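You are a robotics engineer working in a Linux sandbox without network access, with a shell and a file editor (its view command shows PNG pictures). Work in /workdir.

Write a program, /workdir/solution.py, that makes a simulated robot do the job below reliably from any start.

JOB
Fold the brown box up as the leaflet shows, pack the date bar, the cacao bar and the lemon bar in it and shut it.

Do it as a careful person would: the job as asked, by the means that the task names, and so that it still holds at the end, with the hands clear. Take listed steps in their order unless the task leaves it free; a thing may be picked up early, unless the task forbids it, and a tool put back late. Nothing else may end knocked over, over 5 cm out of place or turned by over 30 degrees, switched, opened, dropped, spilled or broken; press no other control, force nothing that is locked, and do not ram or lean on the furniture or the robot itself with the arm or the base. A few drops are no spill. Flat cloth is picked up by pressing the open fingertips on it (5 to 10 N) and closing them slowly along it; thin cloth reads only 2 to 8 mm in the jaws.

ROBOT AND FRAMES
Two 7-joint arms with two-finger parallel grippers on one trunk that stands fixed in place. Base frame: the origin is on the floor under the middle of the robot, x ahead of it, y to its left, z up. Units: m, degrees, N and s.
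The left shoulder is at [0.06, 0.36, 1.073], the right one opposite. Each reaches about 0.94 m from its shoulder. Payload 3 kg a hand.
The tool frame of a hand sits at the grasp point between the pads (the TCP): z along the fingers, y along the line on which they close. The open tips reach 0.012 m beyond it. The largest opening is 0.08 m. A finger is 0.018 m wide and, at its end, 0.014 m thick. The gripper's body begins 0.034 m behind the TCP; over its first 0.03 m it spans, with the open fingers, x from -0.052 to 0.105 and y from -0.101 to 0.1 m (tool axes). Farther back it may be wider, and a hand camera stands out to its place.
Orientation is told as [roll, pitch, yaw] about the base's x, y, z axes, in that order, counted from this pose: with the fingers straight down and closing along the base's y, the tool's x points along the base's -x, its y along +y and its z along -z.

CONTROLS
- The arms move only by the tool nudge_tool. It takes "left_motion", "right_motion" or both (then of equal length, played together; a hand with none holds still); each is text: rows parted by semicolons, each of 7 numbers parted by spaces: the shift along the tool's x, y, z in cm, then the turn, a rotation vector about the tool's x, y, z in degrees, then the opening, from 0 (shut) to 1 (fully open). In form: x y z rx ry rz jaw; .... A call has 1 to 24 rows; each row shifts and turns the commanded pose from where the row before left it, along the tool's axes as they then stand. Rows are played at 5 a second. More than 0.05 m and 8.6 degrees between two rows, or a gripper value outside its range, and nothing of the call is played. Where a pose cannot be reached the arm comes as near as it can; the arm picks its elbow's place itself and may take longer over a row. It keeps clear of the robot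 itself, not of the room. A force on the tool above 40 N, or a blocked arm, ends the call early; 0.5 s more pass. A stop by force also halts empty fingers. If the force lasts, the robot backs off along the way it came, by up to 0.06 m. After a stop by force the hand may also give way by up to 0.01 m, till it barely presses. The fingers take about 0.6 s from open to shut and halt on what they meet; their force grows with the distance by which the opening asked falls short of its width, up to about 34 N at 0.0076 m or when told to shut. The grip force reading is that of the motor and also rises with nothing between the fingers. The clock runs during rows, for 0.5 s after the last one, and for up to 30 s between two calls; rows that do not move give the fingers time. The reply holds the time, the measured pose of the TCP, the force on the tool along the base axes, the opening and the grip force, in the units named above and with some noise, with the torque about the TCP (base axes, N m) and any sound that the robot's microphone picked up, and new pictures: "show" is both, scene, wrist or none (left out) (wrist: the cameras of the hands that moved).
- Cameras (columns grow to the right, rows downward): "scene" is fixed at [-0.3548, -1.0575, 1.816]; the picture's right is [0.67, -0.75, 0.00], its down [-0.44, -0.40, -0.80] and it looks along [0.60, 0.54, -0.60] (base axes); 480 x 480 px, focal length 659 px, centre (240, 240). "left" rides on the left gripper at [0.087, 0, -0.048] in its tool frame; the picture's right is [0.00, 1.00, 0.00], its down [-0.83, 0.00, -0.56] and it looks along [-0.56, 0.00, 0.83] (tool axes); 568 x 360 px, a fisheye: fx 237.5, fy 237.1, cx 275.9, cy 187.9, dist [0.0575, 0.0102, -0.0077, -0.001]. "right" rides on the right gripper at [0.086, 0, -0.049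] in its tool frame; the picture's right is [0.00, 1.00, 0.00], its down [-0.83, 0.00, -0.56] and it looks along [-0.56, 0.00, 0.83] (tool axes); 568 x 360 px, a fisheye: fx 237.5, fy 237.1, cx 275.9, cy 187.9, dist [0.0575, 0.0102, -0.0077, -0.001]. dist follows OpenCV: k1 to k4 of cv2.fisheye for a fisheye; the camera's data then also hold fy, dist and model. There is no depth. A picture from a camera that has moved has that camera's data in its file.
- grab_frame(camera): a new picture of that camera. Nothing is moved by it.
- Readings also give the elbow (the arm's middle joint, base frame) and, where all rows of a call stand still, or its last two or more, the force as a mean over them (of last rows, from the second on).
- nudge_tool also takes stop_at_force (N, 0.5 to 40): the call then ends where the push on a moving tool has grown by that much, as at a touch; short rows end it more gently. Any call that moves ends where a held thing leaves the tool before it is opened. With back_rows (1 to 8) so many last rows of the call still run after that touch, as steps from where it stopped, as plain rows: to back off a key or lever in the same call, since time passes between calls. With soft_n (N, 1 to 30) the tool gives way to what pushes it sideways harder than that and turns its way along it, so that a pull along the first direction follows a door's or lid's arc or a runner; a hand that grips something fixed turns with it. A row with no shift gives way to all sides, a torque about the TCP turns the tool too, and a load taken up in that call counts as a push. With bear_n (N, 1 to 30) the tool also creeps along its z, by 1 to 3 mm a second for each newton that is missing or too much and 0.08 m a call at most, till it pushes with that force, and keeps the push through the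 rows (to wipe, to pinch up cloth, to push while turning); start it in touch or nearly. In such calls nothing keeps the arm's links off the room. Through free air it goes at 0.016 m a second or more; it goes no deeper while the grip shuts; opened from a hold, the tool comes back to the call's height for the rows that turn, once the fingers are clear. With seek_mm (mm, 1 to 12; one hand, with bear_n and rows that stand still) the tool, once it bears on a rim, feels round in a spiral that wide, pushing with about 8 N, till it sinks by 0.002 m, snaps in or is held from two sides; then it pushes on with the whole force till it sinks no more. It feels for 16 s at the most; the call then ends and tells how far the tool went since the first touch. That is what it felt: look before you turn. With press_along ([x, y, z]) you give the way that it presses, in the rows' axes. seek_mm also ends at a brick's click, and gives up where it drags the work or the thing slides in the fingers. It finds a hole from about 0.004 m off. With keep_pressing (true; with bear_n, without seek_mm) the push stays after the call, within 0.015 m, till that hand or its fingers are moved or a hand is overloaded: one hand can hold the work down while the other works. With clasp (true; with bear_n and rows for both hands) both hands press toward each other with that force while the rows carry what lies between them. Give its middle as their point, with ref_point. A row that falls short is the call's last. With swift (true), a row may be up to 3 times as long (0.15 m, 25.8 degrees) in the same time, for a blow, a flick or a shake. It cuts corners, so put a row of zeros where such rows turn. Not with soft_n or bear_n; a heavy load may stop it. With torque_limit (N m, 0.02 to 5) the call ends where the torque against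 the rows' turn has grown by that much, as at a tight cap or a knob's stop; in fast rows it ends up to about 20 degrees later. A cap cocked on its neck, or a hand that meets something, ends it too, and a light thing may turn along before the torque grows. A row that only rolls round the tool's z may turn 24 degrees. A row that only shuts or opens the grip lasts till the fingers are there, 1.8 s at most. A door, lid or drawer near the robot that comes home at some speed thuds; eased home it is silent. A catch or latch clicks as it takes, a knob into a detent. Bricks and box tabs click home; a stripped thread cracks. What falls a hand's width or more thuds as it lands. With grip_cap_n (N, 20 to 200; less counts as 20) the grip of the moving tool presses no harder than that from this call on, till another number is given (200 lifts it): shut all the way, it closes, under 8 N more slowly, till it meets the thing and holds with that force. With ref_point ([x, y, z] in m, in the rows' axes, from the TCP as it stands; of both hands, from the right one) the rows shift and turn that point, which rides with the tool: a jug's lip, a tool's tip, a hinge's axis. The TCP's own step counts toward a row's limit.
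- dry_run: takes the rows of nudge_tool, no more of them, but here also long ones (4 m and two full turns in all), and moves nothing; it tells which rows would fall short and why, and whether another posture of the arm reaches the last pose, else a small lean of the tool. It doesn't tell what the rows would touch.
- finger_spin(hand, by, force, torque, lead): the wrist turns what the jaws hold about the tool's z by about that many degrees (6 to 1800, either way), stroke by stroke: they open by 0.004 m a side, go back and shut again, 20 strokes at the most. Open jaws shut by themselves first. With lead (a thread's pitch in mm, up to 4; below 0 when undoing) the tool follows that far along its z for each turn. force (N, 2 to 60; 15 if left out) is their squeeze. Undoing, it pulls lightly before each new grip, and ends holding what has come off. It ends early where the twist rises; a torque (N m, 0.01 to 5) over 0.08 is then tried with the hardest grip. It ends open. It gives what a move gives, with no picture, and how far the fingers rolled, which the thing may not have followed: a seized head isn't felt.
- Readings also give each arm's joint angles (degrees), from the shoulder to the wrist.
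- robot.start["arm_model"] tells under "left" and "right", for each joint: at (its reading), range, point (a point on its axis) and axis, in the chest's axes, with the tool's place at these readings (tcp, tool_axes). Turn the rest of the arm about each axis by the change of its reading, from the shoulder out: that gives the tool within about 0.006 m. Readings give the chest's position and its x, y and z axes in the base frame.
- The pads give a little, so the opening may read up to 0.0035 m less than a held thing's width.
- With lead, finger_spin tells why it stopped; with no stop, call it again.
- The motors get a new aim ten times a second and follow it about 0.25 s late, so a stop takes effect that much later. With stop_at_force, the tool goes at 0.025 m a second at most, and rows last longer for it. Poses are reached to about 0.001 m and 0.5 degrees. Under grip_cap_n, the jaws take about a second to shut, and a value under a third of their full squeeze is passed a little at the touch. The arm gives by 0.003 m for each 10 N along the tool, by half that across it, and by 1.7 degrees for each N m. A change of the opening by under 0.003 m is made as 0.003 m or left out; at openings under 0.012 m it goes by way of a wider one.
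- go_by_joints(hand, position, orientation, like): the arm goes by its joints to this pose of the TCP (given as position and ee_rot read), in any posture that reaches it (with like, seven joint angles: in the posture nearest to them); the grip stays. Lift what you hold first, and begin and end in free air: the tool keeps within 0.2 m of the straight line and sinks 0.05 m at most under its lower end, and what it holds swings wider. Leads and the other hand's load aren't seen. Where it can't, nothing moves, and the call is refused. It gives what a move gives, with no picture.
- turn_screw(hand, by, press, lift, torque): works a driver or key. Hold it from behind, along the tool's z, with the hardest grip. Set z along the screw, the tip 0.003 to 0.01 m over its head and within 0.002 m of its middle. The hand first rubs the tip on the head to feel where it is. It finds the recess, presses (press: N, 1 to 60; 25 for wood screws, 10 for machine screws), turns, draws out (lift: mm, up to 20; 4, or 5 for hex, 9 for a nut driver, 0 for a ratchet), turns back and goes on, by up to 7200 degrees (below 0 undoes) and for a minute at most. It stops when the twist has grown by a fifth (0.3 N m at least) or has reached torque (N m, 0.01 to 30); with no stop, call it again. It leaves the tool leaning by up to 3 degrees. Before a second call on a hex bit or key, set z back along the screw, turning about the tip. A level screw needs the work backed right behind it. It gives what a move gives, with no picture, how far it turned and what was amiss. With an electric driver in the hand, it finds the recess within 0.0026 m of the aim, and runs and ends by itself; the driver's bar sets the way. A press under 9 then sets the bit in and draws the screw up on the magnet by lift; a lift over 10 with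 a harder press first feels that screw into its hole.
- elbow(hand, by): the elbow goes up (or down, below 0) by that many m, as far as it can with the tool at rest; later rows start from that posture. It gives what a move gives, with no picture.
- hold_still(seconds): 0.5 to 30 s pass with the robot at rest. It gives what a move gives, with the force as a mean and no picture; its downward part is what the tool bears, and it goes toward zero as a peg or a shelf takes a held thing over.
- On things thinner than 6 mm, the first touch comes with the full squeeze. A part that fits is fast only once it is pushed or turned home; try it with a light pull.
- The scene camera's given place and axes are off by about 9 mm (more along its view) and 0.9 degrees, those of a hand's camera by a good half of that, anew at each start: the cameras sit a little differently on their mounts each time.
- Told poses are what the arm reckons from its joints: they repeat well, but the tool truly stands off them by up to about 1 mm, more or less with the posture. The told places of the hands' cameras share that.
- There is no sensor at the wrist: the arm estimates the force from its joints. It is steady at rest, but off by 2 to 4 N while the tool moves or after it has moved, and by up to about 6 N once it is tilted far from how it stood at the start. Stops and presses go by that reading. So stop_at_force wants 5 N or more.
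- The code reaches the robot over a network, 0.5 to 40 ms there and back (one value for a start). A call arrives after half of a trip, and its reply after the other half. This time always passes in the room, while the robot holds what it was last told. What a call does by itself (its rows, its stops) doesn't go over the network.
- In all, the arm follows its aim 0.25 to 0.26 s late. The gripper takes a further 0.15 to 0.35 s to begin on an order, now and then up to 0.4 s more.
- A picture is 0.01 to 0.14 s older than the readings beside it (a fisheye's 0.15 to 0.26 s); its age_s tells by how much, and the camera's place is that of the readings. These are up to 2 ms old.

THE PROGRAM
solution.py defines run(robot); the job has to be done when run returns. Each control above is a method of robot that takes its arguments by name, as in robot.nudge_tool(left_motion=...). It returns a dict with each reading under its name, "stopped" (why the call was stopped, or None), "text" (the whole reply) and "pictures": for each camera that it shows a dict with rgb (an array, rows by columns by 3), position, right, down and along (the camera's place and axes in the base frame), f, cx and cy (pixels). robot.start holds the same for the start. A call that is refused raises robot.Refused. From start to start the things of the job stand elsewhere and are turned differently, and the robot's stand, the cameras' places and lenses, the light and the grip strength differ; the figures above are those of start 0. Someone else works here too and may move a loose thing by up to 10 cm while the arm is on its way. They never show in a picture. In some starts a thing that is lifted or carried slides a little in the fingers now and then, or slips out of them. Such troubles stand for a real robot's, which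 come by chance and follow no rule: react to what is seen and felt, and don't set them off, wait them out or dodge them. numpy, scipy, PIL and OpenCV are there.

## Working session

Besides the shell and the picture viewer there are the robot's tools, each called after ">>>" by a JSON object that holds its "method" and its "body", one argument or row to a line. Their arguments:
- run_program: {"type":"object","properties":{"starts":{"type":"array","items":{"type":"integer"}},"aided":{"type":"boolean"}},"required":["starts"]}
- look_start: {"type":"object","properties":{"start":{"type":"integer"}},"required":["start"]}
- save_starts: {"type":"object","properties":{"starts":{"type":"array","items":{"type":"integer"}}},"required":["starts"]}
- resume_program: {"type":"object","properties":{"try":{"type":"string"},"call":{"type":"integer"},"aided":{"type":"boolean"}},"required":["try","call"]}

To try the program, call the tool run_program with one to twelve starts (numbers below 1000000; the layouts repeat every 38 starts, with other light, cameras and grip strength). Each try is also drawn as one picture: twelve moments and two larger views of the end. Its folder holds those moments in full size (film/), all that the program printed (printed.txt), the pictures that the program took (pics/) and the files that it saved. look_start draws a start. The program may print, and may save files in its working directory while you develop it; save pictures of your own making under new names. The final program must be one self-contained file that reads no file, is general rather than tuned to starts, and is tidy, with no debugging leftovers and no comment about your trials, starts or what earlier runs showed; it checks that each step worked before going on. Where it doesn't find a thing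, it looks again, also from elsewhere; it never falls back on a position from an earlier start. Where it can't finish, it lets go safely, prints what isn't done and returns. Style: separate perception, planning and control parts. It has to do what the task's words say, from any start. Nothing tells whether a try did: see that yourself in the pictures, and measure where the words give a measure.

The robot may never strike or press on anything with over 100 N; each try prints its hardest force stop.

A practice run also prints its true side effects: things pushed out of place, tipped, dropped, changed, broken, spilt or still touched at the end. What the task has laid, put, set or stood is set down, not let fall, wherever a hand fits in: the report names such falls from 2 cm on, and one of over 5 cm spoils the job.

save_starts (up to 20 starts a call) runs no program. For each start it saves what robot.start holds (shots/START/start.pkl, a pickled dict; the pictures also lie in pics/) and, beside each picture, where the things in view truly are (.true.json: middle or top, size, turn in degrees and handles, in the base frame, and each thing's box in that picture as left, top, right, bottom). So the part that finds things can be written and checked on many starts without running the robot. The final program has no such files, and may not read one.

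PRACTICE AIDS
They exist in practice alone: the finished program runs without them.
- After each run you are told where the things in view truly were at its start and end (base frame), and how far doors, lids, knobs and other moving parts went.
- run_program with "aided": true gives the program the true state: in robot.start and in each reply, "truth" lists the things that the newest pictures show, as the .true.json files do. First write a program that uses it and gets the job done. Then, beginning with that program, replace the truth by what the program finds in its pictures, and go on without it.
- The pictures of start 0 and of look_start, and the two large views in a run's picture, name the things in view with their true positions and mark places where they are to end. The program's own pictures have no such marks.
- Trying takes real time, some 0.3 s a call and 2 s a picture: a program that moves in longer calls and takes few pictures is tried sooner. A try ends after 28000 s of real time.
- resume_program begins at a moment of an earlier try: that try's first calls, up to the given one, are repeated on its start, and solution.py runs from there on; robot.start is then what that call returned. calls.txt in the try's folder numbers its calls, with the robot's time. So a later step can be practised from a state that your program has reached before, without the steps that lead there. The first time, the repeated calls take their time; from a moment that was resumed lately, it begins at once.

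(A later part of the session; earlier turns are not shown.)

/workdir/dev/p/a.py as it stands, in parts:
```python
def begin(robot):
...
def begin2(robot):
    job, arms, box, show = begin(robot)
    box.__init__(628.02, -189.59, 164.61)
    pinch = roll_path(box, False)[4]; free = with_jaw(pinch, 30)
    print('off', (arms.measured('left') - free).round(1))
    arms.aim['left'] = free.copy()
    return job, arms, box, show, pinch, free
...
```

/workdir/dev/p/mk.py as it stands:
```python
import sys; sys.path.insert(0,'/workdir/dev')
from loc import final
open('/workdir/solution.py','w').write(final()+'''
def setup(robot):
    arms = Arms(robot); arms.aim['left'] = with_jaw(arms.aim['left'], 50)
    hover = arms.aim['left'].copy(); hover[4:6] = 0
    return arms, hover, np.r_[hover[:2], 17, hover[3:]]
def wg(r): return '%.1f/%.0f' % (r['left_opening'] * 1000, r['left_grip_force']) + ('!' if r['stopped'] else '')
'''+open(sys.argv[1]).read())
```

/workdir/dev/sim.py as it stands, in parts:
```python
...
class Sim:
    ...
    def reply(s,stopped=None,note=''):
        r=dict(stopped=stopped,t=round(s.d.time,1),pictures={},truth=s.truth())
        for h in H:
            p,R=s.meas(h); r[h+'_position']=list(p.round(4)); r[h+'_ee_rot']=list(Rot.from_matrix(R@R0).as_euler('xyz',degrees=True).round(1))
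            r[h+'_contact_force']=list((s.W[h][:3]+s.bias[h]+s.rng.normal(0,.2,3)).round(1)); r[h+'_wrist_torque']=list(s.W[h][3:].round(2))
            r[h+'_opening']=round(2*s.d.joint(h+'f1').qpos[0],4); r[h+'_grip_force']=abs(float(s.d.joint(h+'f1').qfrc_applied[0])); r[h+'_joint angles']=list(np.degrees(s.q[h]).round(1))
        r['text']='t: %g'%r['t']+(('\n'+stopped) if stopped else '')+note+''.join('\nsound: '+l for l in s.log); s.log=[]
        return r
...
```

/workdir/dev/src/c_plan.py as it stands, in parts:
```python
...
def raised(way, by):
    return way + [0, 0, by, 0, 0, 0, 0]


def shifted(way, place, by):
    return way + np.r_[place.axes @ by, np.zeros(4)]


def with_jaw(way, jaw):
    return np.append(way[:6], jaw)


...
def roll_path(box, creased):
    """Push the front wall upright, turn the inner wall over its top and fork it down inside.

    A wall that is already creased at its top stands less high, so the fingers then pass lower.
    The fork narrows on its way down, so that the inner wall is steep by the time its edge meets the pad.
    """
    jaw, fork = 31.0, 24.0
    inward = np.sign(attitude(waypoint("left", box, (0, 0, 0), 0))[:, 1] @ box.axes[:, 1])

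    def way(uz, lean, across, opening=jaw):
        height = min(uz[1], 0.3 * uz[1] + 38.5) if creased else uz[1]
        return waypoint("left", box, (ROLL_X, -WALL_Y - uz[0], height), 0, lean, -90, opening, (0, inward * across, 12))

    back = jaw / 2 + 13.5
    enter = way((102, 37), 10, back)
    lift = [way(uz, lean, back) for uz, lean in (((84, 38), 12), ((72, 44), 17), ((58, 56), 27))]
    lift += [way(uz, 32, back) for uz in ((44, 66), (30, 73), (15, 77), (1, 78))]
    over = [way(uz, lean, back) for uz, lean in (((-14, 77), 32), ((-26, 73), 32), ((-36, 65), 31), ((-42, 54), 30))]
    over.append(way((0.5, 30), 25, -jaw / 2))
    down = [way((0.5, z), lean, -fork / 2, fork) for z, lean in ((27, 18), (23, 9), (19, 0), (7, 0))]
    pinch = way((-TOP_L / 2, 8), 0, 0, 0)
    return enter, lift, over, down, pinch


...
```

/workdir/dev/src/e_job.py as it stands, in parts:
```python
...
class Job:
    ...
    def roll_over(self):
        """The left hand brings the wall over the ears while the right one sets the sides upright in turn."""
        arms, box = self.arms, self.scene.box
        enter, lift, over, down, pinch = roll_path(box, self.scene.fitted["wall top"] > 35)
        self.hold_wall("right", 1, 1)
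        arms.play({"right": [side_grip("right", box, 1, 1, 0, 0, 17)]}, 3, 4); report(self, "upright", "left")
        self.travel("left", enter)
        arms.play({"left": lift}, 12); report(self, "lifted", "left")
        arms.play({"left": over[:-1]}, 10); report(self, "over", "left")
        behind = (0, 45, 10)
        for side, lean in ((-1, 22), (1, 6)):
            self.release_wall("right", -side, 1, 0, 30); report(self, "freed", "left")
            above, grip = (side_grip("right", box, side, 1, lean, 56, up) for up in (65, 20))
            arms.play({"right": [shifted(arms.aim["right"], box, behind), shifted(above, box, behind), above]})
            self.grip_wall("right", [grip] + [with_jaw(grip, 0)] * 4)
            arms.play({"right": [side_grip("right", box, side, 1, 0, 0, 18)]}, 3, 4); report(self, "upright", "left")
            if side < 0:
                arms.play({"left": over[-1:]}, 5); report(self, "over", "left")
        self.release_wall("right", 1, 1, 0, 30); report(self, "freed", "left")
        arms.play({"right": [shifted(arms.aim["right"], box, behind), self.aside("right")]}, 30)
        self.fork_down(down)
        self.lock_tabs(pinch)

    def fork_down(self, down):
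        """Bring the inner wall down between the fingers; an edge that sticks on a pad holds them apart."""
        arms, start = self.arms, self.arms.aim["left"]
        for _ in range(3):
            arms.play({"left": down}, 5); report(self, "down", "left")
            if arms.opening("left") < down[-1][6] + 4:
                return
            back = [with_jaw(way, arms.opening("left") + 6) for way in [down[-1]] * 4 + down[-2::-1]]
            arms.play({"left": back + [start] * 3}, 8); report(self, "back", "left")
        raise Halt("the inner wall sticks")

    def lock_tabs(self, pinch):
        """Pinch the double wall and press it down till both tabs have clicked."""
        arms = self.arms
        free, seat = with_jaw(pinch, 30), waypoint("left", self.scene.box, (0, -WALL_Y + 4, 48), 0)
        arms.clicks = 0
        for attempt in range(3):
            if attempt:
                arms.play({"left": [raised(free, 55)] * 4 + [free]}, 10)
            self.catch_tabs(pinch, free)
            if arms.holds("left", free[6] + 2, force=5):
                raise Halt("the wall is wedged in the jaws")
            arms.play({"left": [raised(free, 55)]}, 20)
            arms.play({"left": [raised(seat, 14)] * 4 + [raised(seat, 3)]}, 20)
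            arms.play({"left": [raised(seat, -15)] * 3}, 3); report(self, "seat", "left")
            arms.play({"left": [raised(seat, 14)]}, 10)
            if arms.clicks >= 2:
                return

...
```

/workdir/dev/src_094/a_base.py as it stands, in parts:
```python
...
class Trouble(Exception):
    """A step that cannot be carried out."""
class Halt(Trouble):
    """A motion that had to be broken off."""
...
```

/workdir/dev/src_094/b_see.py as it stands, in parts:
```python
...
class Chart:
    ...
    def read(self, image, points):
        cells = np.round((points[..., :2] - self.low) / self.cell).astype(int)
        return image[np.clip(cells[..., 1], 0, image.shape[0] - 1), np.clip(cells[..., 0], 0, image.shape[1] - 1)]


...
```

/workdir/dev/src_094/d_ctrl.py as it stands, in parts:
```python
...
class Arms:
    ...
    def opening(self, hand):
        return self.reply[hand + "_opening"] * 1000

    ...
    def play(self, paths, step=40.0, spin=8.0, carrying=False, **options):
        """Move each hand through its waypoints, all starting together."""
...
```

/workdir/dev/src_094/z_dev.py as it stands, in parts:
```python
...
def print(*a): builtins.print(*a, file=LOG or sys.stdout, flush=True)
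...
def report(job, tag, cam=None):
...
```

>>> {"method": "resume_program", "body": {
  "try": "094_start189",
  "call": 177,
  "aided": true
}}

```text
start 189: the program ran to its end; ended at 410 s after 68 calls; force stops 0; side effects: none; picture: runs/099_start189/film.png
truly, at the start (base frame, m): brown box middle [0.693, -0.139, 0.741], turned -147.0 degrees; date bar middle [0.611, 0.066, 0.749], turned -129.0 degrees; brown box inside top [0.694, -0.14, 0.743], turned -147.0 degrees; cacao bar middle [0.712, 0.155, 0.749], turned -22.0 degrees; lemon bar middle [0.867, 0.188, 0.749], turned -70.0 degrees; pothos cutting middle [0.669, 0.285, 0.824], turned -20.0 degrees; pothos cutting middle [0.723, 0.285, 0.824], turned 20.0 degrees; glass tube middle [0.669, 0.375, 0.813], turned -90.0 degrees; glass tube middle [0.723, 0.375, 0.813], turned -90.0 degrees; pothos cutting middle [0.777, 0.285, 0.824], turned -5.0 degrees; cutting holder middle [0.75, 0.285, 0.777], turned -90.0 degrees; glass tube middle [0.777, 0.375, 0.813], turned -90.0 degrees; brown box right back ear middle [0.657, -0.272, 0.741], turned to 0.0 degrees (shut 90.0, open 0.0); pothos cutting middle [0.831, 0.285, 0.824], turned 10.0 degrees; brown box right side middle [0.606, -0.195, 0.741], turned to 0.0 degrees (shut 90.0, open 0.0); brown box right lid wing middle [0.715, -0.344, 0.741], turned to 0.0 degrees (shut 90.0, open 0.0)
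truly, at the end (base frame, m): brown box middle [0.615, -0.243, 0.742], turned 165.0 degrees; date bar middle [0.611, 0.066, 0.749], turned -129.0 degrees; brown box inside top [0.614, -0.245, 0.743], turned 165.0 degrees; cacao bar middle [0.712, 0.155, 0.749], turned -22.0 degrees; lemon bar middle [0.867, 0.188, 0.749], turned -70.0 degrees; brown box inner wall middle [0.645, -0.131, 0.779], turned to 24.7 degrees (shut 90.0, open 0.0); brown box wall top middle [0.645, -0.132, 0.754], turned to 52.9 degrees (shut 90.0, open 0.0); brown box front wall middle [0.639, -0.154, 0.746], turned to 12.9 degrees (shut 90.0, open 0.0); brown box right front ear middle [0.569, -0.161, 0.772], turned to 91.7 degrees (shut 90.0, open 0.0); brown box left front ear middle [0.694, -0.196, 0.771], turned to 92.6 degrees (shut 90.0, open 0.0); brown box right side middle [0.528, -0.22, 0.761], turned to 66.0 degrees (shut 90.0, open 0.0); brown box left side middle [0.701, -0.267, 0.762], turned to 68.4 degrees (shut 90.0, open 0.0); brown box lid flap middle [0.546, -0.499, 0.742], turned to 0.0 degrees (shut 90.0, open 0.0); brown box right back ear middle [0.532, -0.291, 0.771], turned to 91.3 degrees (shut 90.0, open 0.0); brown box left back ear middle [0.662, -0.326, 0.771], turned to 91.3 degrees (shut 90.0, open 0.0); brown box back wall middle [0.59, -0.333, 0.742], turned to -0.2 degrees (shut 90.0, open 0.0)
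truly, parts that move: brown box right back ear turns from 90 (shut) to 0 (open) degrees: 0 at the start, 0 to 92.1 on the way, 91.3 at the end; brown box right side turns from 90 (shut) to 0 (open) degrees: 0 at the start, 0 to 88.9 on the way, 66 at the end; brown box right lid wing turns from 90 (shut) to 0 (open) degrees: 0 at the start, 0 to 0 on the way, 0 at the end; brown box wall top turns from 90 (shut) to 0 (open) degrees: 88.7 at the start, 42.6 to 88.9 on the way, 52.9 at the end; brown box front wall turns from 90 (shut) to 0 (open) degrees: 86.4 at the start, -0.3 to 86.4 on the way, 12.9 at the end; brown box inner wall turns from 90 (shut) to 0 (open) degrees: 7.2 at the start, 7.2 to 53.5 on the way, 24.7 at the end; brown box left front ear turns from 90 (shut) to 0 (open) degrees: 90.6 at the start, 86.5 to 95.2 on the way, 92.6 at the end; brown box right front ear turns from 90 (shut) to 0 (open) degrees: 92.2 at the start, 85.8 to 95.1 on the way, 91.7 at the end
0 0.4) iw=30 wt=60 fw=0 lfe=93 rfe=92 ls=68 rs=66
360.8    w2.4 g24 F(1 0 1) ez-1.3 c0 box(1.7 46.5 z7.0 0.4) iw=22 wt=48 fw=18 lfe=93 rfe=92 ls=68 rs=66
363.5    w30.4 g0 F(-0 -1 2) ez-0.5 c0 box(0.2 48.2 z1.0 -0.6) iw=27 wt=58 fw=3 lfe=93 rfe=92 ls=68 rs=66
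367.0    w3.2 g24 F(1 -2 2) ez-0.7 c0 box(-0.5 47.0 z1.0 0.4) iw=24 wt=66 fw=2 lfe=93 rfe=92 ls=68 rs=66
369.1    w3.2 g24 F(8 -3 27) ez13.5 c0 box(-2.9 48.4 z1.0 -0.6) iw=24 wt=68 fw=-0 lfe=93 rfe=92 ls=68 rs=66
371.5    w30.0 g0 F(-1 -1 1) ez-1.1 c0 box(-0.7 47.9 z1.0 -0.6) iw=24 wt=65 fw=2 lfe=93 rfe=92 ls=68 rs=66
374.6    w3.2 g24 F(-0 -0 3) ez-1.2 c0 box(-1.4 46.7 z1.0 -0.6) iw=25 wt=66 fw=2 lfe=93 rfe=92 ls=68 rs=66
376.7    w3.2 g24 F(5 -3 27) ez13.7 c0 box(-2.7 47.4 z1.0 -0.6) iw=25 wt=67 fw=-0 lfe=93 rfe=92 ls=68 rs=66
379.0    w30.0 g0 F(-2 -0 1) ez-2.1 c0 box(-1.7 47.7 z1.0 0.4) iw=25 wt=66 fw=1 lfe=93 rfe=92 ls=68 rs=66
380.1    w30.0 g0 F(-1 -0 0) ez-2.5 c0 box(-0.7 47.9 z1.0 0.4) iw=25 wt=54 fw=14 lfe=93 rfe=92 ls=68 rs=66
381.6    w0.0 g19 F(-2 -1 3) ez-1.4 c0 box(-0.9 56.2 z1.0 0.4) iw=26 wt=58 fw=1 rfe=92 lfe=93 rs=66 ls=68
383.8    w0.0 g18 F(7 -5 27) ez13.5 c0 box(-2.4 57.8 z1.0 0.4) iw=45 wt=43 fw=-0 rfe=92 lfe=93 rs=66 ls=68
384.9    w0.0 g18 F(-1 -1 1) ez-2.2 c0 box(-1.6 62.2 z1.0 0.4) iw=24 wt=50 fw=13 rfe=92 lfe=93 rs=66 ls=68
387.6    w30.0 g0 F(-1 0 1) ez-1.8 c0 box(-1.0 60.3 z1.0 0.4) iw=24 wt=49 fw=2 lfe=93 rfe=92 ls=68 rs=66
391.4    w3.2 g24 F(-0 -1 3) ez-1.5 c0 box(-0.5 47.0 z1.0 0.4) iw=24 wt=67 fw=1 lfe=93 rfe=92 ls=68 rs=66
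393.6    w3.2 g24 F(7 -5 26) ez13.4 c0 box(-2.9 48.4 z1.0 0.4) iw=24 wt=68 fw=-0 lfe=93 rfe=92 ls=68 rs=66
395.9    w30.0 g0 F(-0 -0 2) ez-1.9 c0 box(-0.5 47.0 z1.0 -0.6) iw=25 wt=65 fw=1 lfe=93 rfe=92 ls=68 rs=66
399.2    w3.2 g24 F(0 1 3) ez-1.3 c0 box(-0.5 47.0 z1.0 -0.6) iw=24 wt=67 fw=1 lfe=93 rfe=92 ls=68 rs=66
401.3    w3.2 g24 F(8 -5 30) ez13.8 c0 box(-3.9 48.1 z1.0 -0.6) iw=24 wt=68 fw=-0 lfe=93 rfe=92 ls=68 rs=66
403.9    w30.0 g0 F(-1 -0 2) ez-2.3 c0 box(-0.7 47.9 z1.0 -0.6) iw=25 wt=66 fw=0 lfe=93 rfe=92 ls=68 rs=66
405.0    w30.0 g0 F(-2 -1 -0) ez-3.6 c0 box(-0.7 47.9 z1.0 -0.6) iw=25 wt=54 fw=13 lfe=93 rfe=92 ls=68 rs=66
406.5    w0.0 g19 F(-1 0 3) ez-2.2 c0 box(-0.8 52.1 z1.0 0.4) iw=28 wt=60 fw=0 rfe=92 lfe=93 rs=66 ls=68
408.6    w0.0 g18 F(6 0 28) ez13.8 c0 box(-1.8 51.8 z1.0 0.4) iw=50 wt=45 fw=-0 rfe=92 lfe=93 rs=66 ls=68
409.7    w0.0 g19 F(-1 -0 1) ez-3.4 c0 box(-1.6 55.0 z1.0 0.4) iw=25 wt=53 fw=13 rfe=92 lfe=93 rs=66 ls=68
```

```bash
cd /workdir/dev; python3 - <<'EOF'
s = open('src/e_job.py').read()
a = s.index('    def fork_down'); b = s.index('    def lock_tabs')
s = s[:a] + '''    def free_edge(self, low):
        """The inner wall's edge may stick on a pad and hold the fingers apart; stroke it down till it slides."""
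        arms, strokes = self.arms, 0
        while arms.opening("left") > low[6] + 4:
            if strokes == 4:
                raise Halt("the inner wall sticks")
            wide = with_jaw(low, arms.opening("left") + 4)
            arms.play({"left": [wide] * 4 + [raised(wide, 9)] * 2 + [raised(low, 9)] * 4}); report(self, "regripped", "left")
            arms.play({"left": [raised(low, -8)] * 2 + [low]}, 4); report(self, "stroked", "left")
            strokes += 1

''' + s[b:]
s = s.replace('''        self.fork_down(down)
''', '''        arms.play({"left": down}, 5); report(self, "down", "left")
        self.free_edge(down[-1])
''')
open('src/e_job.py', 'w').write(s)
EOF
cd ..; cat >> dev/p/h.py <<'EOF'
def spy_on(arms, show, most=14):
    nudge = arms.nudge; n = [0]
    def spy(rows, options):
        t = nudge(rows, options); show('%.1f' % arms.reply['t']); n[0] += 1
        if n[0] >= most: raise Trouble('enough')
        return t
    arms.nudge = spy
EOF
cat dev/p/h.py > dev/p/a.py; cat >> dev/p/a.py <<'EOF'
def run(robot):
    job, arms, box, show, pinch, free = begin2(robot)
    _, _, over, down, pinch = roll_path(box, False)
    arms.aim['left'] = shifted(with_jaw(down[-1], 31), box, (0, 3.5, 0))
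    spy_on(arms, show)
    try:
        job.free_edge(down[-1])
        job.lock_tabs(pinch)
    except Trouble as e: print(e)
EOF
python3 dev/p/mk.py dev/p/a.py
```

```text
(no output)
```

>>> {"method": "resume_program", "body": {
  "try": "094_start189",
  "call": 177,
  "aided": true
}}

```text
start 189: the program ran to its end; ended at 367 s after 28 calls; force stops 0; side effects: bar box front is still touched; bar box inner is still touched; picture: runs/100_start189/film.png
truly, at the start (base frame, m): brown box middle [0.693, -0.139, 0.741], turned -147.0 degrees; date bar middle [0.611, 0.066, 0.749], turned -129.0 degrees; brown box inside top [0.694, -0.14, 0.743], turned -147.0 degrees; cacao bar middle [0.712, 0.155, 0.749], turned -22.0 degrees; lemon bar middle [0.867, 0.188, 0.749], turned -70.0 degrees; pothos cutting middle [0.669, 0.285, 0.824], turned -20.0 degrees; pothos cutting middle [0.723, 0.285, 0.824], turned 20.0 degrees; glass tube middle [0.669, 0.375, 0.813], turned -90.0 degrees; glass tube middle [0.723, 0.375, 0.813], turned -90.0 degrees; pothos cutting middle [0.777, 0.285, 0.824], turned -5.0 degrees; cutting holder middle [0.75, 0.285, 0.777], turned -90.0 degrees; glass tube middle [0.777, 0.375, 0.813], turned -90.0 degrees; brown box right back ear middle [0.657, -0.272, 0.741], turned to 0.0 degrees (shut 90.0, open 0.0); pothos cutting middle [0.831, 0.285, 0.824], turned 10.0 degrees; brown box right side middle [0.606, -0.195, 0.741], turned to 0.0 degrees (shut 90.0, open 0.0); brown box right lid wing middle [0.715, -0.344, 0.741], turned to 0.0 degrees (shut 90.0, open 0.0)
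truly, at the end (base frame, m): brown box middle [0.611, -0.208, 0.779], turned 166.0 degrees; date bar middle [0.611, 0.066, 0.749], turned -129.0 degrees; brown box inside top [0.61, -0.21, 0.78], turned 166.0 degrees; cacao bar middle [0.712, 0.155, 0.749], turned -22.0 degrees; lemon bar middle [0.867, 0.188, 0.749], turned -70.0 degrees; brown box front wall middle [0.632, -0.124, 0.804], turned to 35.0 degrees (shut 90.0, open 0.0); brown box wall top middle [0.635, -0.107, 0.822], turned to 13.7 degrees (shut 90.0, open 0.0); brown box inner wall middle [0.631, -0.124, 0.834], turned to 98.1 degrees (shut 90.0, open 0.0); brown box left front ear middle [0.688, -0.161, 0.821], turned to 87.5 degrees (shut 90.0, open 0.0); brown box right front ear middle [0.562, -0.13, 0.817], turned to 89.3 degrees (shut 90.0, open 0.0); brown box left side middle [0.696, -0.233, 0.802], turned to 68.6 degrees (shut 90.0, open 0.0); brown box right side middle [0.522, -0.188, 0.796], turned to 66.3 degrees (shut 90.0, open 0.0); brown box left back ear middle [0.657, -0.293, 0.8], turned to 91.7 degrees (shut 90.0, open 0.0); brown box right back ear middle [0.527, -0.26, 0.796], turned to 91.7 degrees (shut 90.0, open 0.0); brown box back wall middle [0.589, -0.297, 0.766], turned to 0.5 degrees (shut 90.0, open 0.0); brown box lid flap middle [0.547, -0.462, 0.744], turned to 0.1 degrees (shut 90.0, open 0.0)
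truly, parts that move: brown box right back ear turns from 90 (shut) to 0 (open) degrees: 0 at the start, 0 to 92.1 on the way, 91.7 at the end; brown box right side turns from 90 (shut) to 0 (open) degrees: 0 at the start, 0 to 88.9 on the way, 66.3 at the end; brown box right lid wing turns from 90 (shut) to 0 (open) degrees: 0 at the start, 0 to 0 on the way, 0 at the end; brown box wall top turns from 90 (shut) to 0 (open) degrees: 88.7 at the start, 13.7 to 88.7 on the way, 13.7 at the end; brown box front wall turns from 90 (shut) to 0 (open) degrees: 86.4 at the start, 35 to 86.4 on the way, 35 at the end; brown box inner wall turns from 90 (shut) to 0 (open) degrees: 7.2 at the start, 7.2 to 98.1 on the way, 98.1 at the end; brown box left front ear turns from 90 (shut) to 0 (open) degrees: 90.6 at the start, 81.9 to 90.6 on the way, 87.5 at the end; brown box right front ear turns from 90 (shut) to 0 (open) degrees: 92.2 at the start, 81.9 to 92.2 on the way, 89.3 at the end
off [-3.  -9.4 -2.   0.3  0.  -0.6  8.4]
339.2    w36.0 g21 F(-2 0 1) ez-0.4 c0 box(-2.7 -1.4 z16.0 0.4) iw=79 fw=85 wt=59 lfe=89 rfe=89 ls=88 rs=88
341.3    w32.8 g23 F(-2 -1 -1) ez-1.4 c0 box(-2.2 -3.3 z4.0 0.4) fw=86 iw=90 wt=52 lfe=89 rfe=89 ls=88 rs=88
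344.8    w26.4 g10 F(-2 0 1) ez-0.9 c0 box(-2.3 12.2 z2.0 0.4) fw=62 wt=39 iw=64 lfe=82 rfe=82 ls=78 rs=78
346.9    w25.6 g8 F(-2 0 7) ez3.0 c0 box(-3.5 12.9 z0.0 0.4) fw=64 wt=34 iw=70 lfe=84 rfe=84 ls=79 rs=79
349.3    w24.4 g18 F(0 -0 5) ez1.6 c0 box(-2.4 5.0 z1.0 0.4) fw=63 wt=33 iw=73 lfe=83 rfe=83 ls=80 rs=80
351.4    w23.6 g15 F(6 -0 26) ez14.5 c0 box(-4.6 5.4 z0.0 0.4) fw=65 iw=83 wt=26 lfe=84 rfe=84 ls=81 rs=81
353.7    w30.4 g0 F(-0 0 3) ez0.5 c0 box(-2.5 1.8 z0.0 0.4) fw=63 wt=50 iw=57 lfe=86 rfe=86 ls=81 rs=81
356.2    w23.2 g16 F(-2 -2 3) ez0.0 c0 box(-3.3 4.7 z4.0 0.4) fw=63 wt=36 iw=74 lfe=84 rfe=84 ls=82 rs=82
358.9    w22.0 g18 F(3 4 23) ez12.1 c0 box(-3.9 6.6 z1.0 0.4) fw=64 iw=83 wt=30 lfe=85 rfe=85 ls=83 rs=83
361.2    w30.0 g0 F(-1 0 4) ez-0.3 c0 box(-2.8 2.8 z1.0 0.4) fw=61 iw=58 wt=51 lfe=86 rfe=86 ls=82 rs=82
362.3    w30.0 g0 F(-1 0 1) ez-2.1 c0 box(-3.2 7.8 z32.0 0.4) fw=53 wt=51 iw=44 lfe=86 rfe=86 ls=69 rs=66
363.8    w23.2 g22 F(-1 -0 1) ez-0.9 c0 box(11.5 22.3 z30.0 1.4) fw=36 wt=20 iw=93 lfe=86 rfe=86 ls=69 rs=66
366.0    w23.2 g22 F(-2 -1 2) ez-1.0 c0 box(12.2 23.5 z15.0 1.4) fw=39 wt=18 iw=95 lfe=88 rfe=89 ls=69 rs=66
367.1    w22.8 g21 F(-1 -1 0) ez-1.4 c0 box(11.5 22.3 z38.0 1.4) fw=35 wt=14 iw=98 lfe=88 rfe=89 ls=69 rs=66
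enough
```

```bash
cd /workdir/dev; python3 - <<'EOF'
s = open('src/e_job.py').read()
a = s.index('    def free_edge'); b = s.index('    def lock_tabs')
s = s[:a] + s[b:]
s = s.replace('''        self.free_edge(down[-1])
''', '')
open('src/e_job.py', 'w').write(s)
EOF
cd ..; cat dev/p/h.py > dev/p/a.py; cat >> dev/p/a.py <<'EOF'
def run(robot):
    job, arms, box, show = begin(robot)
    _, _, over, down, pinch = roll_path(box, False)
    spy_on(arms, show)
    try:
        arms.play({'left': down}, 5)
        job.lock_tabs(pinch)
    except Trouble as e: print(e)
EOF
python3 dev/p/mk.py dev/p/a.py
```

```text
(no output)
```

>>> {"method": "resume_program", "body": {
  "try": "094_start189",
  "call": 176,
  "aided": true
}}

```text
start 189: the program ran to its end; ended at 356 s after 24 calls; force stops 0; side effects: none; picture: runs/101_start189/film.png
truly, at the start (base frame, m): brown box middle [0.693, -0.139, 0.741], turned -147.0 degrees; date bar middle [0.611, 0.066, 0.749], turned -129.0 degrees; brown box inside top [0.694, -0.14, 0.743], turned -147.0 degrees; cacao bar middle [0.712, 0.155, 0.749], turned -22.0 degrees; lemon bar middle [0.867, 0.188, 0.749], turned -70.0 degrees; pothos cutting middle [0.669, 0.285, 0.824], turned -20.0 degrees; pothos cutting middle [0.723, 0.285, 0.824], turned 20.0 degrees; glass tube middle [0.669, 0.375, 0.813], turned -90.0 degrees; glass tube middle [0.723, 0.375, 0.813], turned -90.0 degrees; pothos cutting middle [0.777, 0.285, 0.824], turned -5.0 degrees; cutting holder middle [0.75, 0.285, 0.777], turned -90.0 degrees; glass tube middle [0.777, 0.375, 0.813], turned -90.0 degrees; brown box right back ear middle [0.657, -0.272, 0.741], turned to 0.0 degrees (shut 90.0, open 0.0); pothos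 cutting middle [0.831, 0.285, 0.824], turned 10.0 degrees; brown box right side middle [0.606, -0.195, 0.741], turned to 0.0 degrees (shut 90.0, open 0.0); brown box right lid wing middle [0.715, -0.344, 0.741], turned to 0.0 degrees (shut 90.0, open 0.0)
truly, at the end (base frame, m): brown box middle [0.629, -0.189, 0.742], turned 164.0 degrees; date bar middle [0.611, 0.066, 0.749], turned -129.0 degrees; brown box inside top [0.628, -0.191, 0.743], turned 164.0 degrees; cacao bar middle [0.712, 0.155, 0.749], turned -22.0 degrees; lemon bar middle [0.867, 0.188, 0.749], turned -70.0 degrees; brown box wall top middle [0.647, -0.123, 0.785], turned to 87.0 degrees (shut 90.0, open 0.0); brown box inner wall middle [0.646, -0.127, 0.764], turned to 92.0 degrees (shut 90.0, open 0.0); brown box front wall middle [0.648, -0.12, 0.763], turned to 89.3 degrees (shut 90.0, open 0.0); brown box right front ear middle [0.594, -0.109, 0.763], turned to 89.5 degrees (shut 90.0, open 0.0); brown box right side middle [0.55, -0.168, 0.763], turned to 89.0 degrees (shut 90.0, open 0.0); brown box left side middle [0.707, -0.211, 0.763], turned to 89.0 degrees (shut 90.0, open 0.0); brown box right back ear middle [0.555, -0.239, 0.763], turned to 91.7 degrees (shut 90.0, open 0.0); brown box left back ear middle [0.666, -0.27, 0.763], turned to 91.6 degrees (shut 90.0, open 0.0); brown box back wall middle [0.604, -0.279, 0.742], turned to -0.1 degrees (shut 90.0, open 0.0); brown box lid flap middle [0.558, -0.445, 0.742], turned to 0.0 degrees (shut 90.0, open 0.0); brown box lid middle [0.58, -0.364, 0.742], turned to 0.0 degrees (shut 90.0, open 0.0)
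truly, parts that move: brown box right back ear turns from 90 (shut) to 0 (open) degrees: 0 at the start, 0 to 92.1 on the way, 91.7 at the end; brown box right side turns from 90 (shut) to 0 (open) degrees: 0 at the start, 0 to 90 on the way, 89 at the end; brown box right lid wing turns from 90 (shut) to 0 (open) degrees: 0 at the start, 0 to 0 on the way, 0 at the end; brown box wall top turns from 90 (shut) to 0 (open) degrees: 88.7 at the start, 72.1 to 97.3 on the way, 87 at the end; brown box front wall turns from 90 (shut) to 0 (open) degrees: 86.4 at the start, 86.4 to 90.6 on the way, 89.3 at the end; brown box inner wall turns from 90 (shut) to 0 (open) degrees: 7.2 at the start, 7.2 to 108 on the way, 92 at the end; brown box left front ear turns from 90 (shut) to 0 (open) degrees: 90.6 at the start, 89.4 to 90.6 on the way, 89.5 at the end; brown box right front ear turns from 90 (shut) to 0 (open) degrees: 92.2 at the start, 89.4 to 92.2 on the way, 89.5 at the end
335.7    w23.6 g4 F(0 -2 9) ez4.4 c0 box(-1.6 2.1 z0.0 0.4) iw=60 fw=89 wt=97 lfe=90 rfe=90 ls=90 rs=90
338.0    w21.2 g16 F(3 -1 9) ez3.0 c0 box(-1.7 -5.2 z0.0 0.4) iw=72 fw=89 wt=89 lfe=90 rfe=90 ls=89 rs=89
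340.1    w21.2 g16 F(10 -5 32) ez18.1 c0 box(-2.9 -4.5 z0.0 -0.6) iw=73 fw=90 wt=88 lfe=90 rfe=90 ls=89 rs=89
342.6    w30.4 g4 F(-2 0 0) ez-1.1 c0 box(-0.1 -11.0 z1.0 -0.6) iw=68 fw=88 wt=82 lfe=89 rfe=89 ls=88 rs=88
343.8    w16.0 g9 F(-2 -1 2) ez0.0 c0 box(-0.7 -4.9 z3.0 0.4) fw=89 iw=95 wt=75 lfe=90 rfe=90 ls=88 rs=88
345.5    w9.2 g16 F(-1 0 0) ez0.1 c0 box(-1.3 1.1 z2.0 -0.6) fw=90 iw=108 wt=72 lfe=90 rfe=90 ls=88 rs=88
347.7    w9.2 g16 F(4 -4 22) ez12.6 c2 box(-2.5 1.8 z1.0 -0.6) fw=90 iw=100 wt=80 lfe=90 rfe=90 ls=89 rs=89
349.8    w30.4 g0 F(-2 1 2) ez-0.4 c2 box(-0.1 0.4 z1.0 -0.6) fw=89 iw=99 wt=80 lfe=90 rfe=90 ls=89 rs=89
350.9    w30.4 g0 F(-1 0 -0) ez-0.1 c2 box(-0.1 0.4 z1.0 -0.6) wt=80 iw=99 fw=89 lfe=90 rfe=90 ls=89 rs=89
352.4    w0.0 g17 F(-2 -0 -0) ez-0.5 c2 box(-0.1 0.4 z1.0 -0.6) wt=80 iw=99 fw=89 rfe=90 lfe=90 rs=89 ls=89
354.5    w0.0 g17 F(7 -3 22) ez13.5 c2 box(-1.1 0.1 z0.0 -0.6) wt=87 iw=92 fw=91 rfe=90 lfe=90 rs=89 ls=89
355.6    w0.0 g17 F(-3 -0 1) ez-0.6 c2 box(-0.8 -0.8 z1.0 -0.6) wt=87 iw=92 fw=89 rfe=90 lfe=90 rs=89 ls=89
```

```bash
cd /workdir; sed -i 's/jaw, fork = 31.0, 24.0/jaw, fork = 31.0, 27.0/' dev/src/c_plan.py; cat dev/p/h.py > dev/p/a.py; cat >> dev/p/a.py <<'EOF'
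def run(robot):
    job, arms, box, show = begin(robot)
    _, _, over, down, pinch = roll_path(box, False)
    spy_on(arms, show, 8)
    try:
        arms.play({'left': down}, 5)
        job.lock_tabs(pinch)
    except Trouble as e: print(e)
EOF
python3 dev/p/mk.py dev/p/a.py
```

```text
(no output)
```

>>> {"method": "resume_program", "body": {
  "try": "094_start189",
  "call": 176,
  "aided": true
}}

```text
start 189: the program ran to its end; ended at 349 s after 16 calls; force stops 0; side effects: bar box roll is still touched; picture: runs/102_start189/film.png
truly, at the start (base frame, m): brown box middle [0.693, -0.139, 0.741], turned -147.0 degrees; date bar middle [0.611, 0.066, 0.749], turned -129.0 degrees; brown box inside top [0.694, -0.14, 0.743], turned -147.0 degrees; cacao bar middle [0.712, 0.155, 0.749], turned -22.0 degrees; lemon bar middle [0.867, 0.188, 0.749], turned -70.0 degrees; pothos cutting middle [0.669, 0.285, 0.824], turned -20.0 degrees; pothos cutting middle [0.723, 0.285, 0.824], turned 20.0 degrees; glass tube middle [0.669, 0.375, 0.813], turned -90.0 degrees; glass tube middle [0.723, 0.375, 0.813], turned -90.0 degrees; pothos cutting middle [0.777, 0.285, 0.824], turned -5.0 degrees; cutting holder middle [0.75, 0.285, 0.777], turned -90.0 degrees; glass tube middle [0.777, 0.375, 0.813], turned -90.0 degrees; brown box right back ear middle [0.657, -0.272, 0.741], turned to 0.0 degrees (shut 90.0, open 0.0); pothos cutting middle [0.831, 0.285, 0.824], turned 10.0 degrees; brown box right side middle [0.606, -0.195, 0.741], turned to 0.0 degrees (shut 90.0, open 0.0); brown box right lid wing middle [0.715, -0.344, 0.741], turned to 0.0 degrees (shut 90.0, open 0.0)
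truly, at the end (base frame, m): brown box middle [0.63, -0.19, 0.741], turned 165.0 degrees; date bar middle [0.611, 0.066, 0.749], turned -129.0 degrees; brown box inside top [0.63, -0.192, 0.743], turned 165.0 degrees; cacao bar middle [0.712, 0.155, 0.749], turned -22.0 degrees; lemon bar middle [0.867, 0.188, 0.749], turned -70.0 degrees; brown box wall top middle [0.648, -0.125, 0.785], turned to 87.3 degrees (shut 90.0, open 0.0); brown box inner wall middle [0.647, -0.128, 0.763], turned to 91.7 degrees (shut 90.0, open 0.0); brown box front wall middle [0.649, -0.121, 0.763], turned to 90.6 degrees (shut 90.0, open 0.0); brown box right front ear middle [0.596, -0.11, 0.763], turned to 90.4 degrees (shut 90.0, open 0.0); brown box right side middle [0.551, -0.169, 0.763], turned to 89.0 degrees (shut 90.0, open 0.0); brown box left side middle [0.709, -0.212, 0.763], turned to 89.0 degrees (shut 90.0, open 0.0); brown box right back ear middle [0.557, -0.24, 0.763], turned to 91.6 degrees (shut 90.0, open 0.0); brown box left back ear middle [0.668, -0.271, 0.763], turned to 91.6 degrees (shut 90.0, open 0.0); brown box back wall middle [0.606, -0.28, 0.741], turned to -0.0 degrees (shut 90.0, open 0.0); brown box lid flap middle [0.56, -0.446, 0.742], turned to 0.0 degrees (shut 90.0, open 0.0); brown box lid middle [0.582, -0.365, 0.742], turned to -0.0 degrees (shut 90.0, open 0.0)
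truly, parts that move: brown box right back ear turns from 90 (shut) to 0 (open) degrees: 0 at the start, 0 to 92.1 on the way, 91.6 at the end; brown box right side turns from 90 (shut) to 0 (open) degrees: 0 at the start, 0 to 90 on the way, 89 at the end; brown box right lid wing turns from 90 (shut) to 0 (open) degrees: 0 at the start, 0 to 0 on the way, 0 at the end; brown box wall top turns from 90 (shut) to 0 (open) degrees: 88.7 at the start, 71.6 to 96.8 on the way, 87.3 at the end; brown box front wall turns from 90 (shut) to 0 (open) degrees: 86.4 at the start, 86.4 to 90.6 on the way, 90.6 at the end; brown box inner wall turns from 90 (shut) to 0 (open) degrees: 7.2 at the start, 7.2 to 108.6 on the way, 91.7 at the end; brown box left front ear turns from 90 (shut) to 0 (open) degrees: 90.6 at the start, 89.5 to 90.6 on the way, 90.4 at the end; brown box right front ear turns from 90 (shut) to 0 (open) degrees: 92.2 at the start, 89.5 to 92.2 on the way, 90.4 at the end
335.4    w26.0 g4 F(-1 0 1) ez-1.0 c0 box(-0.4 1.4 z1.0 -0.6) iw=60 fw=88 wt=97 lfe=90 rfe=90 ls=90 rs=90
336.5    w18.4 g15 F(-0 1 4) ez0.0 c0 box(-1.7 -5.2 z2.0 0.4) iw=86 fw=88 wt=80 lfe=90 rfe=90 ls=88 rs=88
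338.9    w9.2 g16 F(-2 1 0) ez-0.4 c0 box(-2.0 -0.1 z2.0 0.4) fw=90 iw=109 wt=72 lfe=90 rfe=90 ls=88 rs=88
341.5    w9.2 g17 F(4 -1 22) ez12.0 c2 box(-3.5 1.5 z1.0 0.4) fw=90 iw=100 wt=81 lfe=90 rfe=90 ls=89 rs=89
343.8    w30.4 g0 F(-2 -0 1) ez0.2 c2 box(-0.8 -0.8 z1.0 0.4) iw=99 fw=89 wt=80 lfe=90 rfe=90 ls=89 rs=89
344.9    w30.4 g0 F(-2 -1 -2) ez-0.2 c2 box(-0.8 -0.8 z1.0 0.4) wt=80 iw=99 fw=89 lfe=90 rfe=90 ls=89 rs=89
346.5    w0.0 g18 F(-2 -0 2) ez-0.5 c2 box(-0.8 -0.8 z1.0 0.4) wt=80 iw=99 fw=89 rfe=90 lfe=90 rs=89 ls=89
348.6    w0.0 g17 F(6 -2 22) ez13.3 c2 box(-2.0 -0.1 z0.0 0.4) wt=87 iw=92 fw=91 rfe=90 lfe=90 rs=89 ls=89
enough
```

```bash
cd /workdir; python3 dev/loc.py final; wc solution.py; awk 'length>120' solution.py | wc -l; python3 -c "import solution; print('ok')"; diff solution.py dev/final_a.py
```

```text
 1550  9088 72508 solution.py
0
ok
698d697
<     The fork narrows on its way down, so that the inner wall is steep by the time its edge meets the pad.
700c699
<     jaw, fork = 31.0, 27.0
---
>     jaw = 31.0
713c712
<     down = [way((0.5, z), lean, -fork / 2, fork) for z, lean in ((27, 18), (23, 9), (19, 0), (7, 0))]
---
>     down = [way((0.5, z), lean, -jaw / 2) for z, lean in ((27, 18), (23, 9), (19, 0), (7, 0))]
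1350,1351d1348
<             if arms.holds("left", free[6] + 2, force=5):
<                 raise Halt("the wall is wedged in the jaws")
```

>>> {"method": "run_program", "body": {
  "starts": [200,201,202,203,204,205,206,207,208,209,210,211],
  "aided": false
}}

```text
start 200: the program ran to its end; ended at 779 s after 414 calls; force stops 0; side effects: none; picture: runs/103_start200/film.png
truly, at the start (base frame, m): brown box middle [0.704, -0.184, 0.741], turned 179.0 degrees; date bar middle [0.647, 0.11, 0.749], turned 160.0 degrees; brown box inside top [0.704, -0.185, 0.743], turned 179.0 degrees; cacao bar middle [0.816, 0.047, 0.749], turned 40.0 degrees; lemon bar middle [0.747, 0.19, 0.749], turned -13.0 degrees; pothos cutting middle [0.669, 0.285, 0.824], turned -20.0 degrees; pothos cutting middle [0.723, 0.285, 0.824], turned 20.0 degrees; glass tube middle [0.669, 0.375, 0.813], turned -90.0 degrees; brown box right back ear middle [0.6, -0.274, 0.741], turned to 0.0 degrees (shut 90.0, open 0.0); brown box right side middle [0.601, -0.182, 0.741], turned to 0.0 degrees (shut 90.0, open 0.0); glass tube middle [0.723, 0.375, 0.813], turned -90.0 degrees; brown box right lid wing middle [0.608, -0.366, 0.741], turned to 0.0 degrees (shut 90.0, open 0.0); pothos cutting middle [0.777, 0.285, 0.824], turned -5.0 degrees; brown box right front ear middle [0.603, -0.086, 0.741], turned to -0.0 degrees (shut 90.0, open 0.0); cutting holder middle [0.75, 0.285, 0.777], turned -90.0 degrees; glass tube middle [0.777, 0.375, 0.813], turned -90.0 degrees
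truly, at the end (base frame, m): brown box middle [0.605, -0.145, 0.741], turned 163.0 degrees; date bar middle [0.555, -0.13, 0.752], turned 163.0 degrees; brown box inside top [0.604, -0.146, 0.743], turned 163.0 degrees; cacao bar middle [0.656, -0.164, 0.752], turned -17.0 degrees; lemon bar middle [0.605, -0.146, 0.752], turned -17.0 degrees; pothos cutting middle [0.669, 0.285, 0.824], turned -20.0 degrees; pothos cutting middle [0.723, 0.285, 0.824], turned 20.0 degrees; glass tube middle [0.669, 0.375, 0.813], turned -90.0 degrees; cutting holder middle [0.75, 0.285, 0.777], turned -90.0 degrees; pothos cutting middle [0.777, 0.285, 0.824], turned -5.0 degrees; glass tube middle [0.723, 0.375, 0.813], turned -90.0 degrees; brown box wall top middle [0.624, -0.079, 0.785], turned to 87.9 degrees (shut 90.0, open 0.0); brown box front wall middle [0.625, -0.076, 0.763], turned to 89.3 degrees (shut 90.0, open 0.0); brown box inner wall middle [0.623, -0.083, 0.764], turned to 91.2 degrees (shut 90.0, open 0.0); brown box right side middle [0.527, -0.121, 0.763], turned to 89.6 degrees (shut 90.0, open 0.0); brown box right lid wing middle [0.53, -0.126, 0.766], turned to 88.2 degrees (shut 90.0, open 0.0)
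truly, parts that move: brown box right back ear turns from 90 (shut) to 0 (open) degrees: 0 at the start, -0.5 to 172 on the way, 89.5 at the end; brown box right side turns from 90 (shut) to 0 (open) degrees: 0 at the start, 0 to 133.8 on the way, 89.6 at the end; brown box right lid wing turns from 90 (shut) to 0 (open) degrees: 0 at the start, 0 to 172 on the way, 88.2 at the end; brown box right front ear turns from 90 (shut) to 0 (open) degrees: -0 at the start, -0.5 to 172 on the way, 89.5 at the end; brown box back wall turns from 90 (shut) to 0 (open) degrees: -0 at the start, -1.2 to 90.7 on the way, 88.8 at the end; brown box front wall turns from 90 (shut) to 0 (open) degrees: -0 at the start, -0.1 to 92.6 on the way, 89.3 at the end; brown box left side turns from 90 (shut) to 0 (open) degrees: 0 at the start, 0 to 136.5 on the way, 89.4 at the end; brown box wall top turns from 90 (shut) to 0 (open) degrees: -0 at the start, -0 to 90.8 on the way, 87.9 at the end

start 201: the program ran to its end; ended at 814 s after 441 calls; force stops 0; side effects: none; picture: runs/103_start201/film.png
truly, at the start (base frame, m): brown box middle [0.741, -0.163, 0.741], turned 19.0 degrees; date bar middle [0.849, 0.137, 0.749], turned -32.0 degrees; brown box inside top [0.74, -0.162, 0.743], turned 19.0 degrees; cacao bar middle [0.628, 0.21, 0.749], turned -114.0 degrees; lemon bar middle [0.851, 0.26, 0.749], turned -100.0 degrees; pothos cutting middle [0.669, 0.385, 0.824], turned -20.0 degrees; pothos cutting middle [0.723, 0.385, 0.824], turned 20.0 degrees; glass tube middle [0.669, 0.475, 0.813], turned -90.0 degrees; glass tube middle [0.723, 0.475, 0.813], turned -90.0 degrees; pothos cutting middle [0.777, 0.385, 0.824], turned -5.0 degrees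; cutting holder middle [0.75, 0.385, 0.777], turned -90.0 degrees; glass tube middle [0.777, 0.475, 0.813], turned -90.0 degrees; pothos cutting middle [0.831, 0.385, 0.824], turned 10.0 degrees; tube holder middle [0.75, 0.475, 0.755], turned -90.0 degrees; brown box left back ear middle [0.613, -0.11, 0.741], turned to 0.0 degrees (shut 90.0, open 0.0); glass tube middle [0.831, 0.475, 0.813], turned -90.0 degrees
truly, at the end (base frame, m): brown box middle [0.606, -0.145, 0.741], turned 163.0 degrees; date bar middle [0.556, -0.132, 0.752], turned -17.0 degrees; brown box inside top [0.605, -0.146, 0.743], turned 163.0 degrees; cacao bar middle [0.656, -0.164, 0.752], turned 164.0 degrees; lemon bar middle [0.607, -0.145, 0.752], turned 163.0 degrees; pothos cutting middle [0.669, 0.385, 0.824], turned -20.0 degrees; pothos cutting middle [0.723, 0.385, 0.824], turned 20.0 degrees; brown box wall top middle [0.626, -0.079, 0.785], turned to 85.5 degrees (shut 90.0, open 0.0); brown box front wall middle [0.626, -0.076, 0.763], turned to 89.3 degrees (shut 90.0, open 0.0); brown box inner wall middle [0.624, -0.083, 0.764], turned to 93.5 degrees (shut 90.0, open 0.0); brown box lid flap middle [0.623, -0.087, 0.761], turned to 85.0 degrees (shut 90.0, open 0.0); brown box right side middle [0.528, -0.121, 0.763], turned to 89.6 degrees (shut 90.0, open 0.0); brown box right lid wing middle [0.53, -0.127, 0.765], turned to 88.3 degrees (shut 90.0, open 0.0); cutting holder middle [0.75, 0.385, 0.777], turned -90.0 degrees; pothos cutting middle [0.777, 0.385, 0.824], turned -5.0 degrees; glass tube middle [0.669, 0.475, 0.813], turned -90.0 degrees
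truly, parts that move: brown box left back ear turns from 90 (shut) to 0 (open) degrees: 0 at the start, -0.6 to 172 on the way, 90.1 at the end; brown box lid flap turns from 90 (shut) to 0 (open) degrees: 0 at the start, 0 to 124.5 on the way, 85 at the end; brown box left lid wing turns from 90 (shut) to 0 (open) degrees: 0 at the start, 0 to 172 on the way, 88.6 at the end; brown box lid turns from 90 (shut) to 0 (open) degrees: 0 at the start, -0.5 to 94.8 on the way, 94.8 at the end; brown box left side turns from 90 (shut) to 0 (open) degrees: 0 at the start, 0 to 134.6 on the way, 89.6 at the end; brown box right lid wing turns from 90 (shut) to 0 (open) degrees: 0 at the start, 0 to 172 on the way, 88.3 at the end; brown box back wall turns from 90 (shut) to 0 (open) degrees: -0 at the start, -1.5 to 90.7 on the way, 88.1 at the end; brown box right back ear turns from 90 (shut) to 0 (open) degrees: 0 at the start, -4.2 to 172 on the way, 89.4 at the end

start 202: the program ran to its end; ended at 736 s after 389 calls; force stops 0; side effects: none; picture: runs/103_start202/film.png
truly, at the start (base frame, m): brown box middle [0.712, -0.254, 0.741], turned 165.0 degrees; date bar middle [0.612, 0.065, 0.749], turned -126.0 degrees; brown box inside top [0.712, -0.255, 0.743], turned 165.0 degrees; cacao bar middle [0.824, 0.116, 0.749], turned 7.0 degrees; lemon bar middle [0.785, 0.004, 0.749], turned 67.0 degrees; pothos cutting middle [0.669, 0.235, 0.824], turned -20.0 degrees; glass tube middle [0.669, 0.325, 0.813], turned -90.0 degrees; pothos cutting middle [0.723, 0.235, 0.824], turned 20.0 degrees; glass tube middle [0.723, 0.325, 0.813], turned -90.0 degrees; pothos cutting middle [0.777, 0.235, 0.824], turned -5.0 degrees; brown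 box right back ear middle [0.589, -0.316, 0.741], turned to 0.0 degrees (shut 90.0, open 0.0); cutting holder middle [0.75, 0.235, 0.777], turned -90.0 degrees; glass tube middle [0.777, 0.325, 0.813], turned -90.0 degrees; brown box right lid wing middle [0.574, -0.407, 0.741], turned to 0.0 degrees (shut 90.0, open 0.0); brown box right side middle [0.613, -0.227, 0.741], turned to 0.0 degrees (shut 90.0, open 0.0); tube holder middle [0.75, 0.325, 0.755], turned -90.0 degrees
truly, at the end (base frame, m): brown box middle [0.606, -0.148, 0.741], turned 163.0 degrees; date bar middle [0.554, -0.137, 0.752], turned 164.0 degrees; brown box inside top [0.605, -0.15, 0.743], turned 163.0 degrees; cacao bar middle [0.655, -0.171, 0.752], turned -17.0 degrees; lemon bar middle [0.607, -0.148, 0.752], turned -17.0 degrees; pothos cutting middle [0.669, 0.235, 0.824], turned -20.0 degrees; pothos cutting middle [0.723, 0.235, 0.824], turned 20.0 degrees; glass tube middle [0.669, 0.325, 0.813], turned -90.0 degrees; glass tube middle [0.723, 0.325, 0.813], turned -90.0 degrees; cutting holder middle [0.75, 0.235, 0.777], turned -90.0 degrees; pothos cutting middle [0.777, 0.235, 0.824], turned -5.0 degrees; brown box wall top middle [0.625, -0.082, 0.785], turned to 88.6 degrees (shut 90.0, open 0.0); brown box front wall middle [0.626, -0.079, 0.763], turned to 89.3 degrees (shut 90.0, open 0.0); glass tube middle [0.777, 0.325, 0.813], turned -90.0 degrees; brown box inner wall middle [0.624, -0.086, 0.763], turned to 90.5 degrees (shut 90.0, open 0.0); tube holder middle [0.75, 0.325, 0.755], turned -90.0 degrees
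truly, parts that move: brown box right back ear turns from 90 (shut) to 0 (open) degrees: 0 at the start, -1.3 to 172 on the way, 89.3 at the end; brown box right lid wing turns from 90 (shut) to 0 (open) degrees: 0 at the start, 0 to 172 on the way, 87.8 at the end; brown box right side turns from 90 (shut) to 0 (open) degrees: 0 at the start, 0 to 134.7 on the way, 89.7 at the end; brown box back wall turns from 90 (shut) to 0 (open) degrees: -0 at the start, -1.1 to 90.6 on the way, 87.2 at the end; brown box lid turns from 90 (shut) to 0 (open) degrees: 0 at the start, -2.4 to 94.5 on the way, 94.5 at the end; brown box front wall turns from 90 (shut) to 0 (open) degrees: -0 at the start, -0.1 to 92.5 on the way, 89.3 at the end; brown box right front ear turns from 90 (shut) to 0 (open) degrees: -0 at the start, -1.3 to 172 on the way, 89.5 at the end; brown box left side turns from 90 (shut) to 0 (open) degrees: 0 at the start, 0 to 136.8 on the way, 89.6 at the end

start 203: the program ran to its end; ended at 712 s after 376 calls; force stops 0; side effects: none; picture: runs/103_start203/film.png
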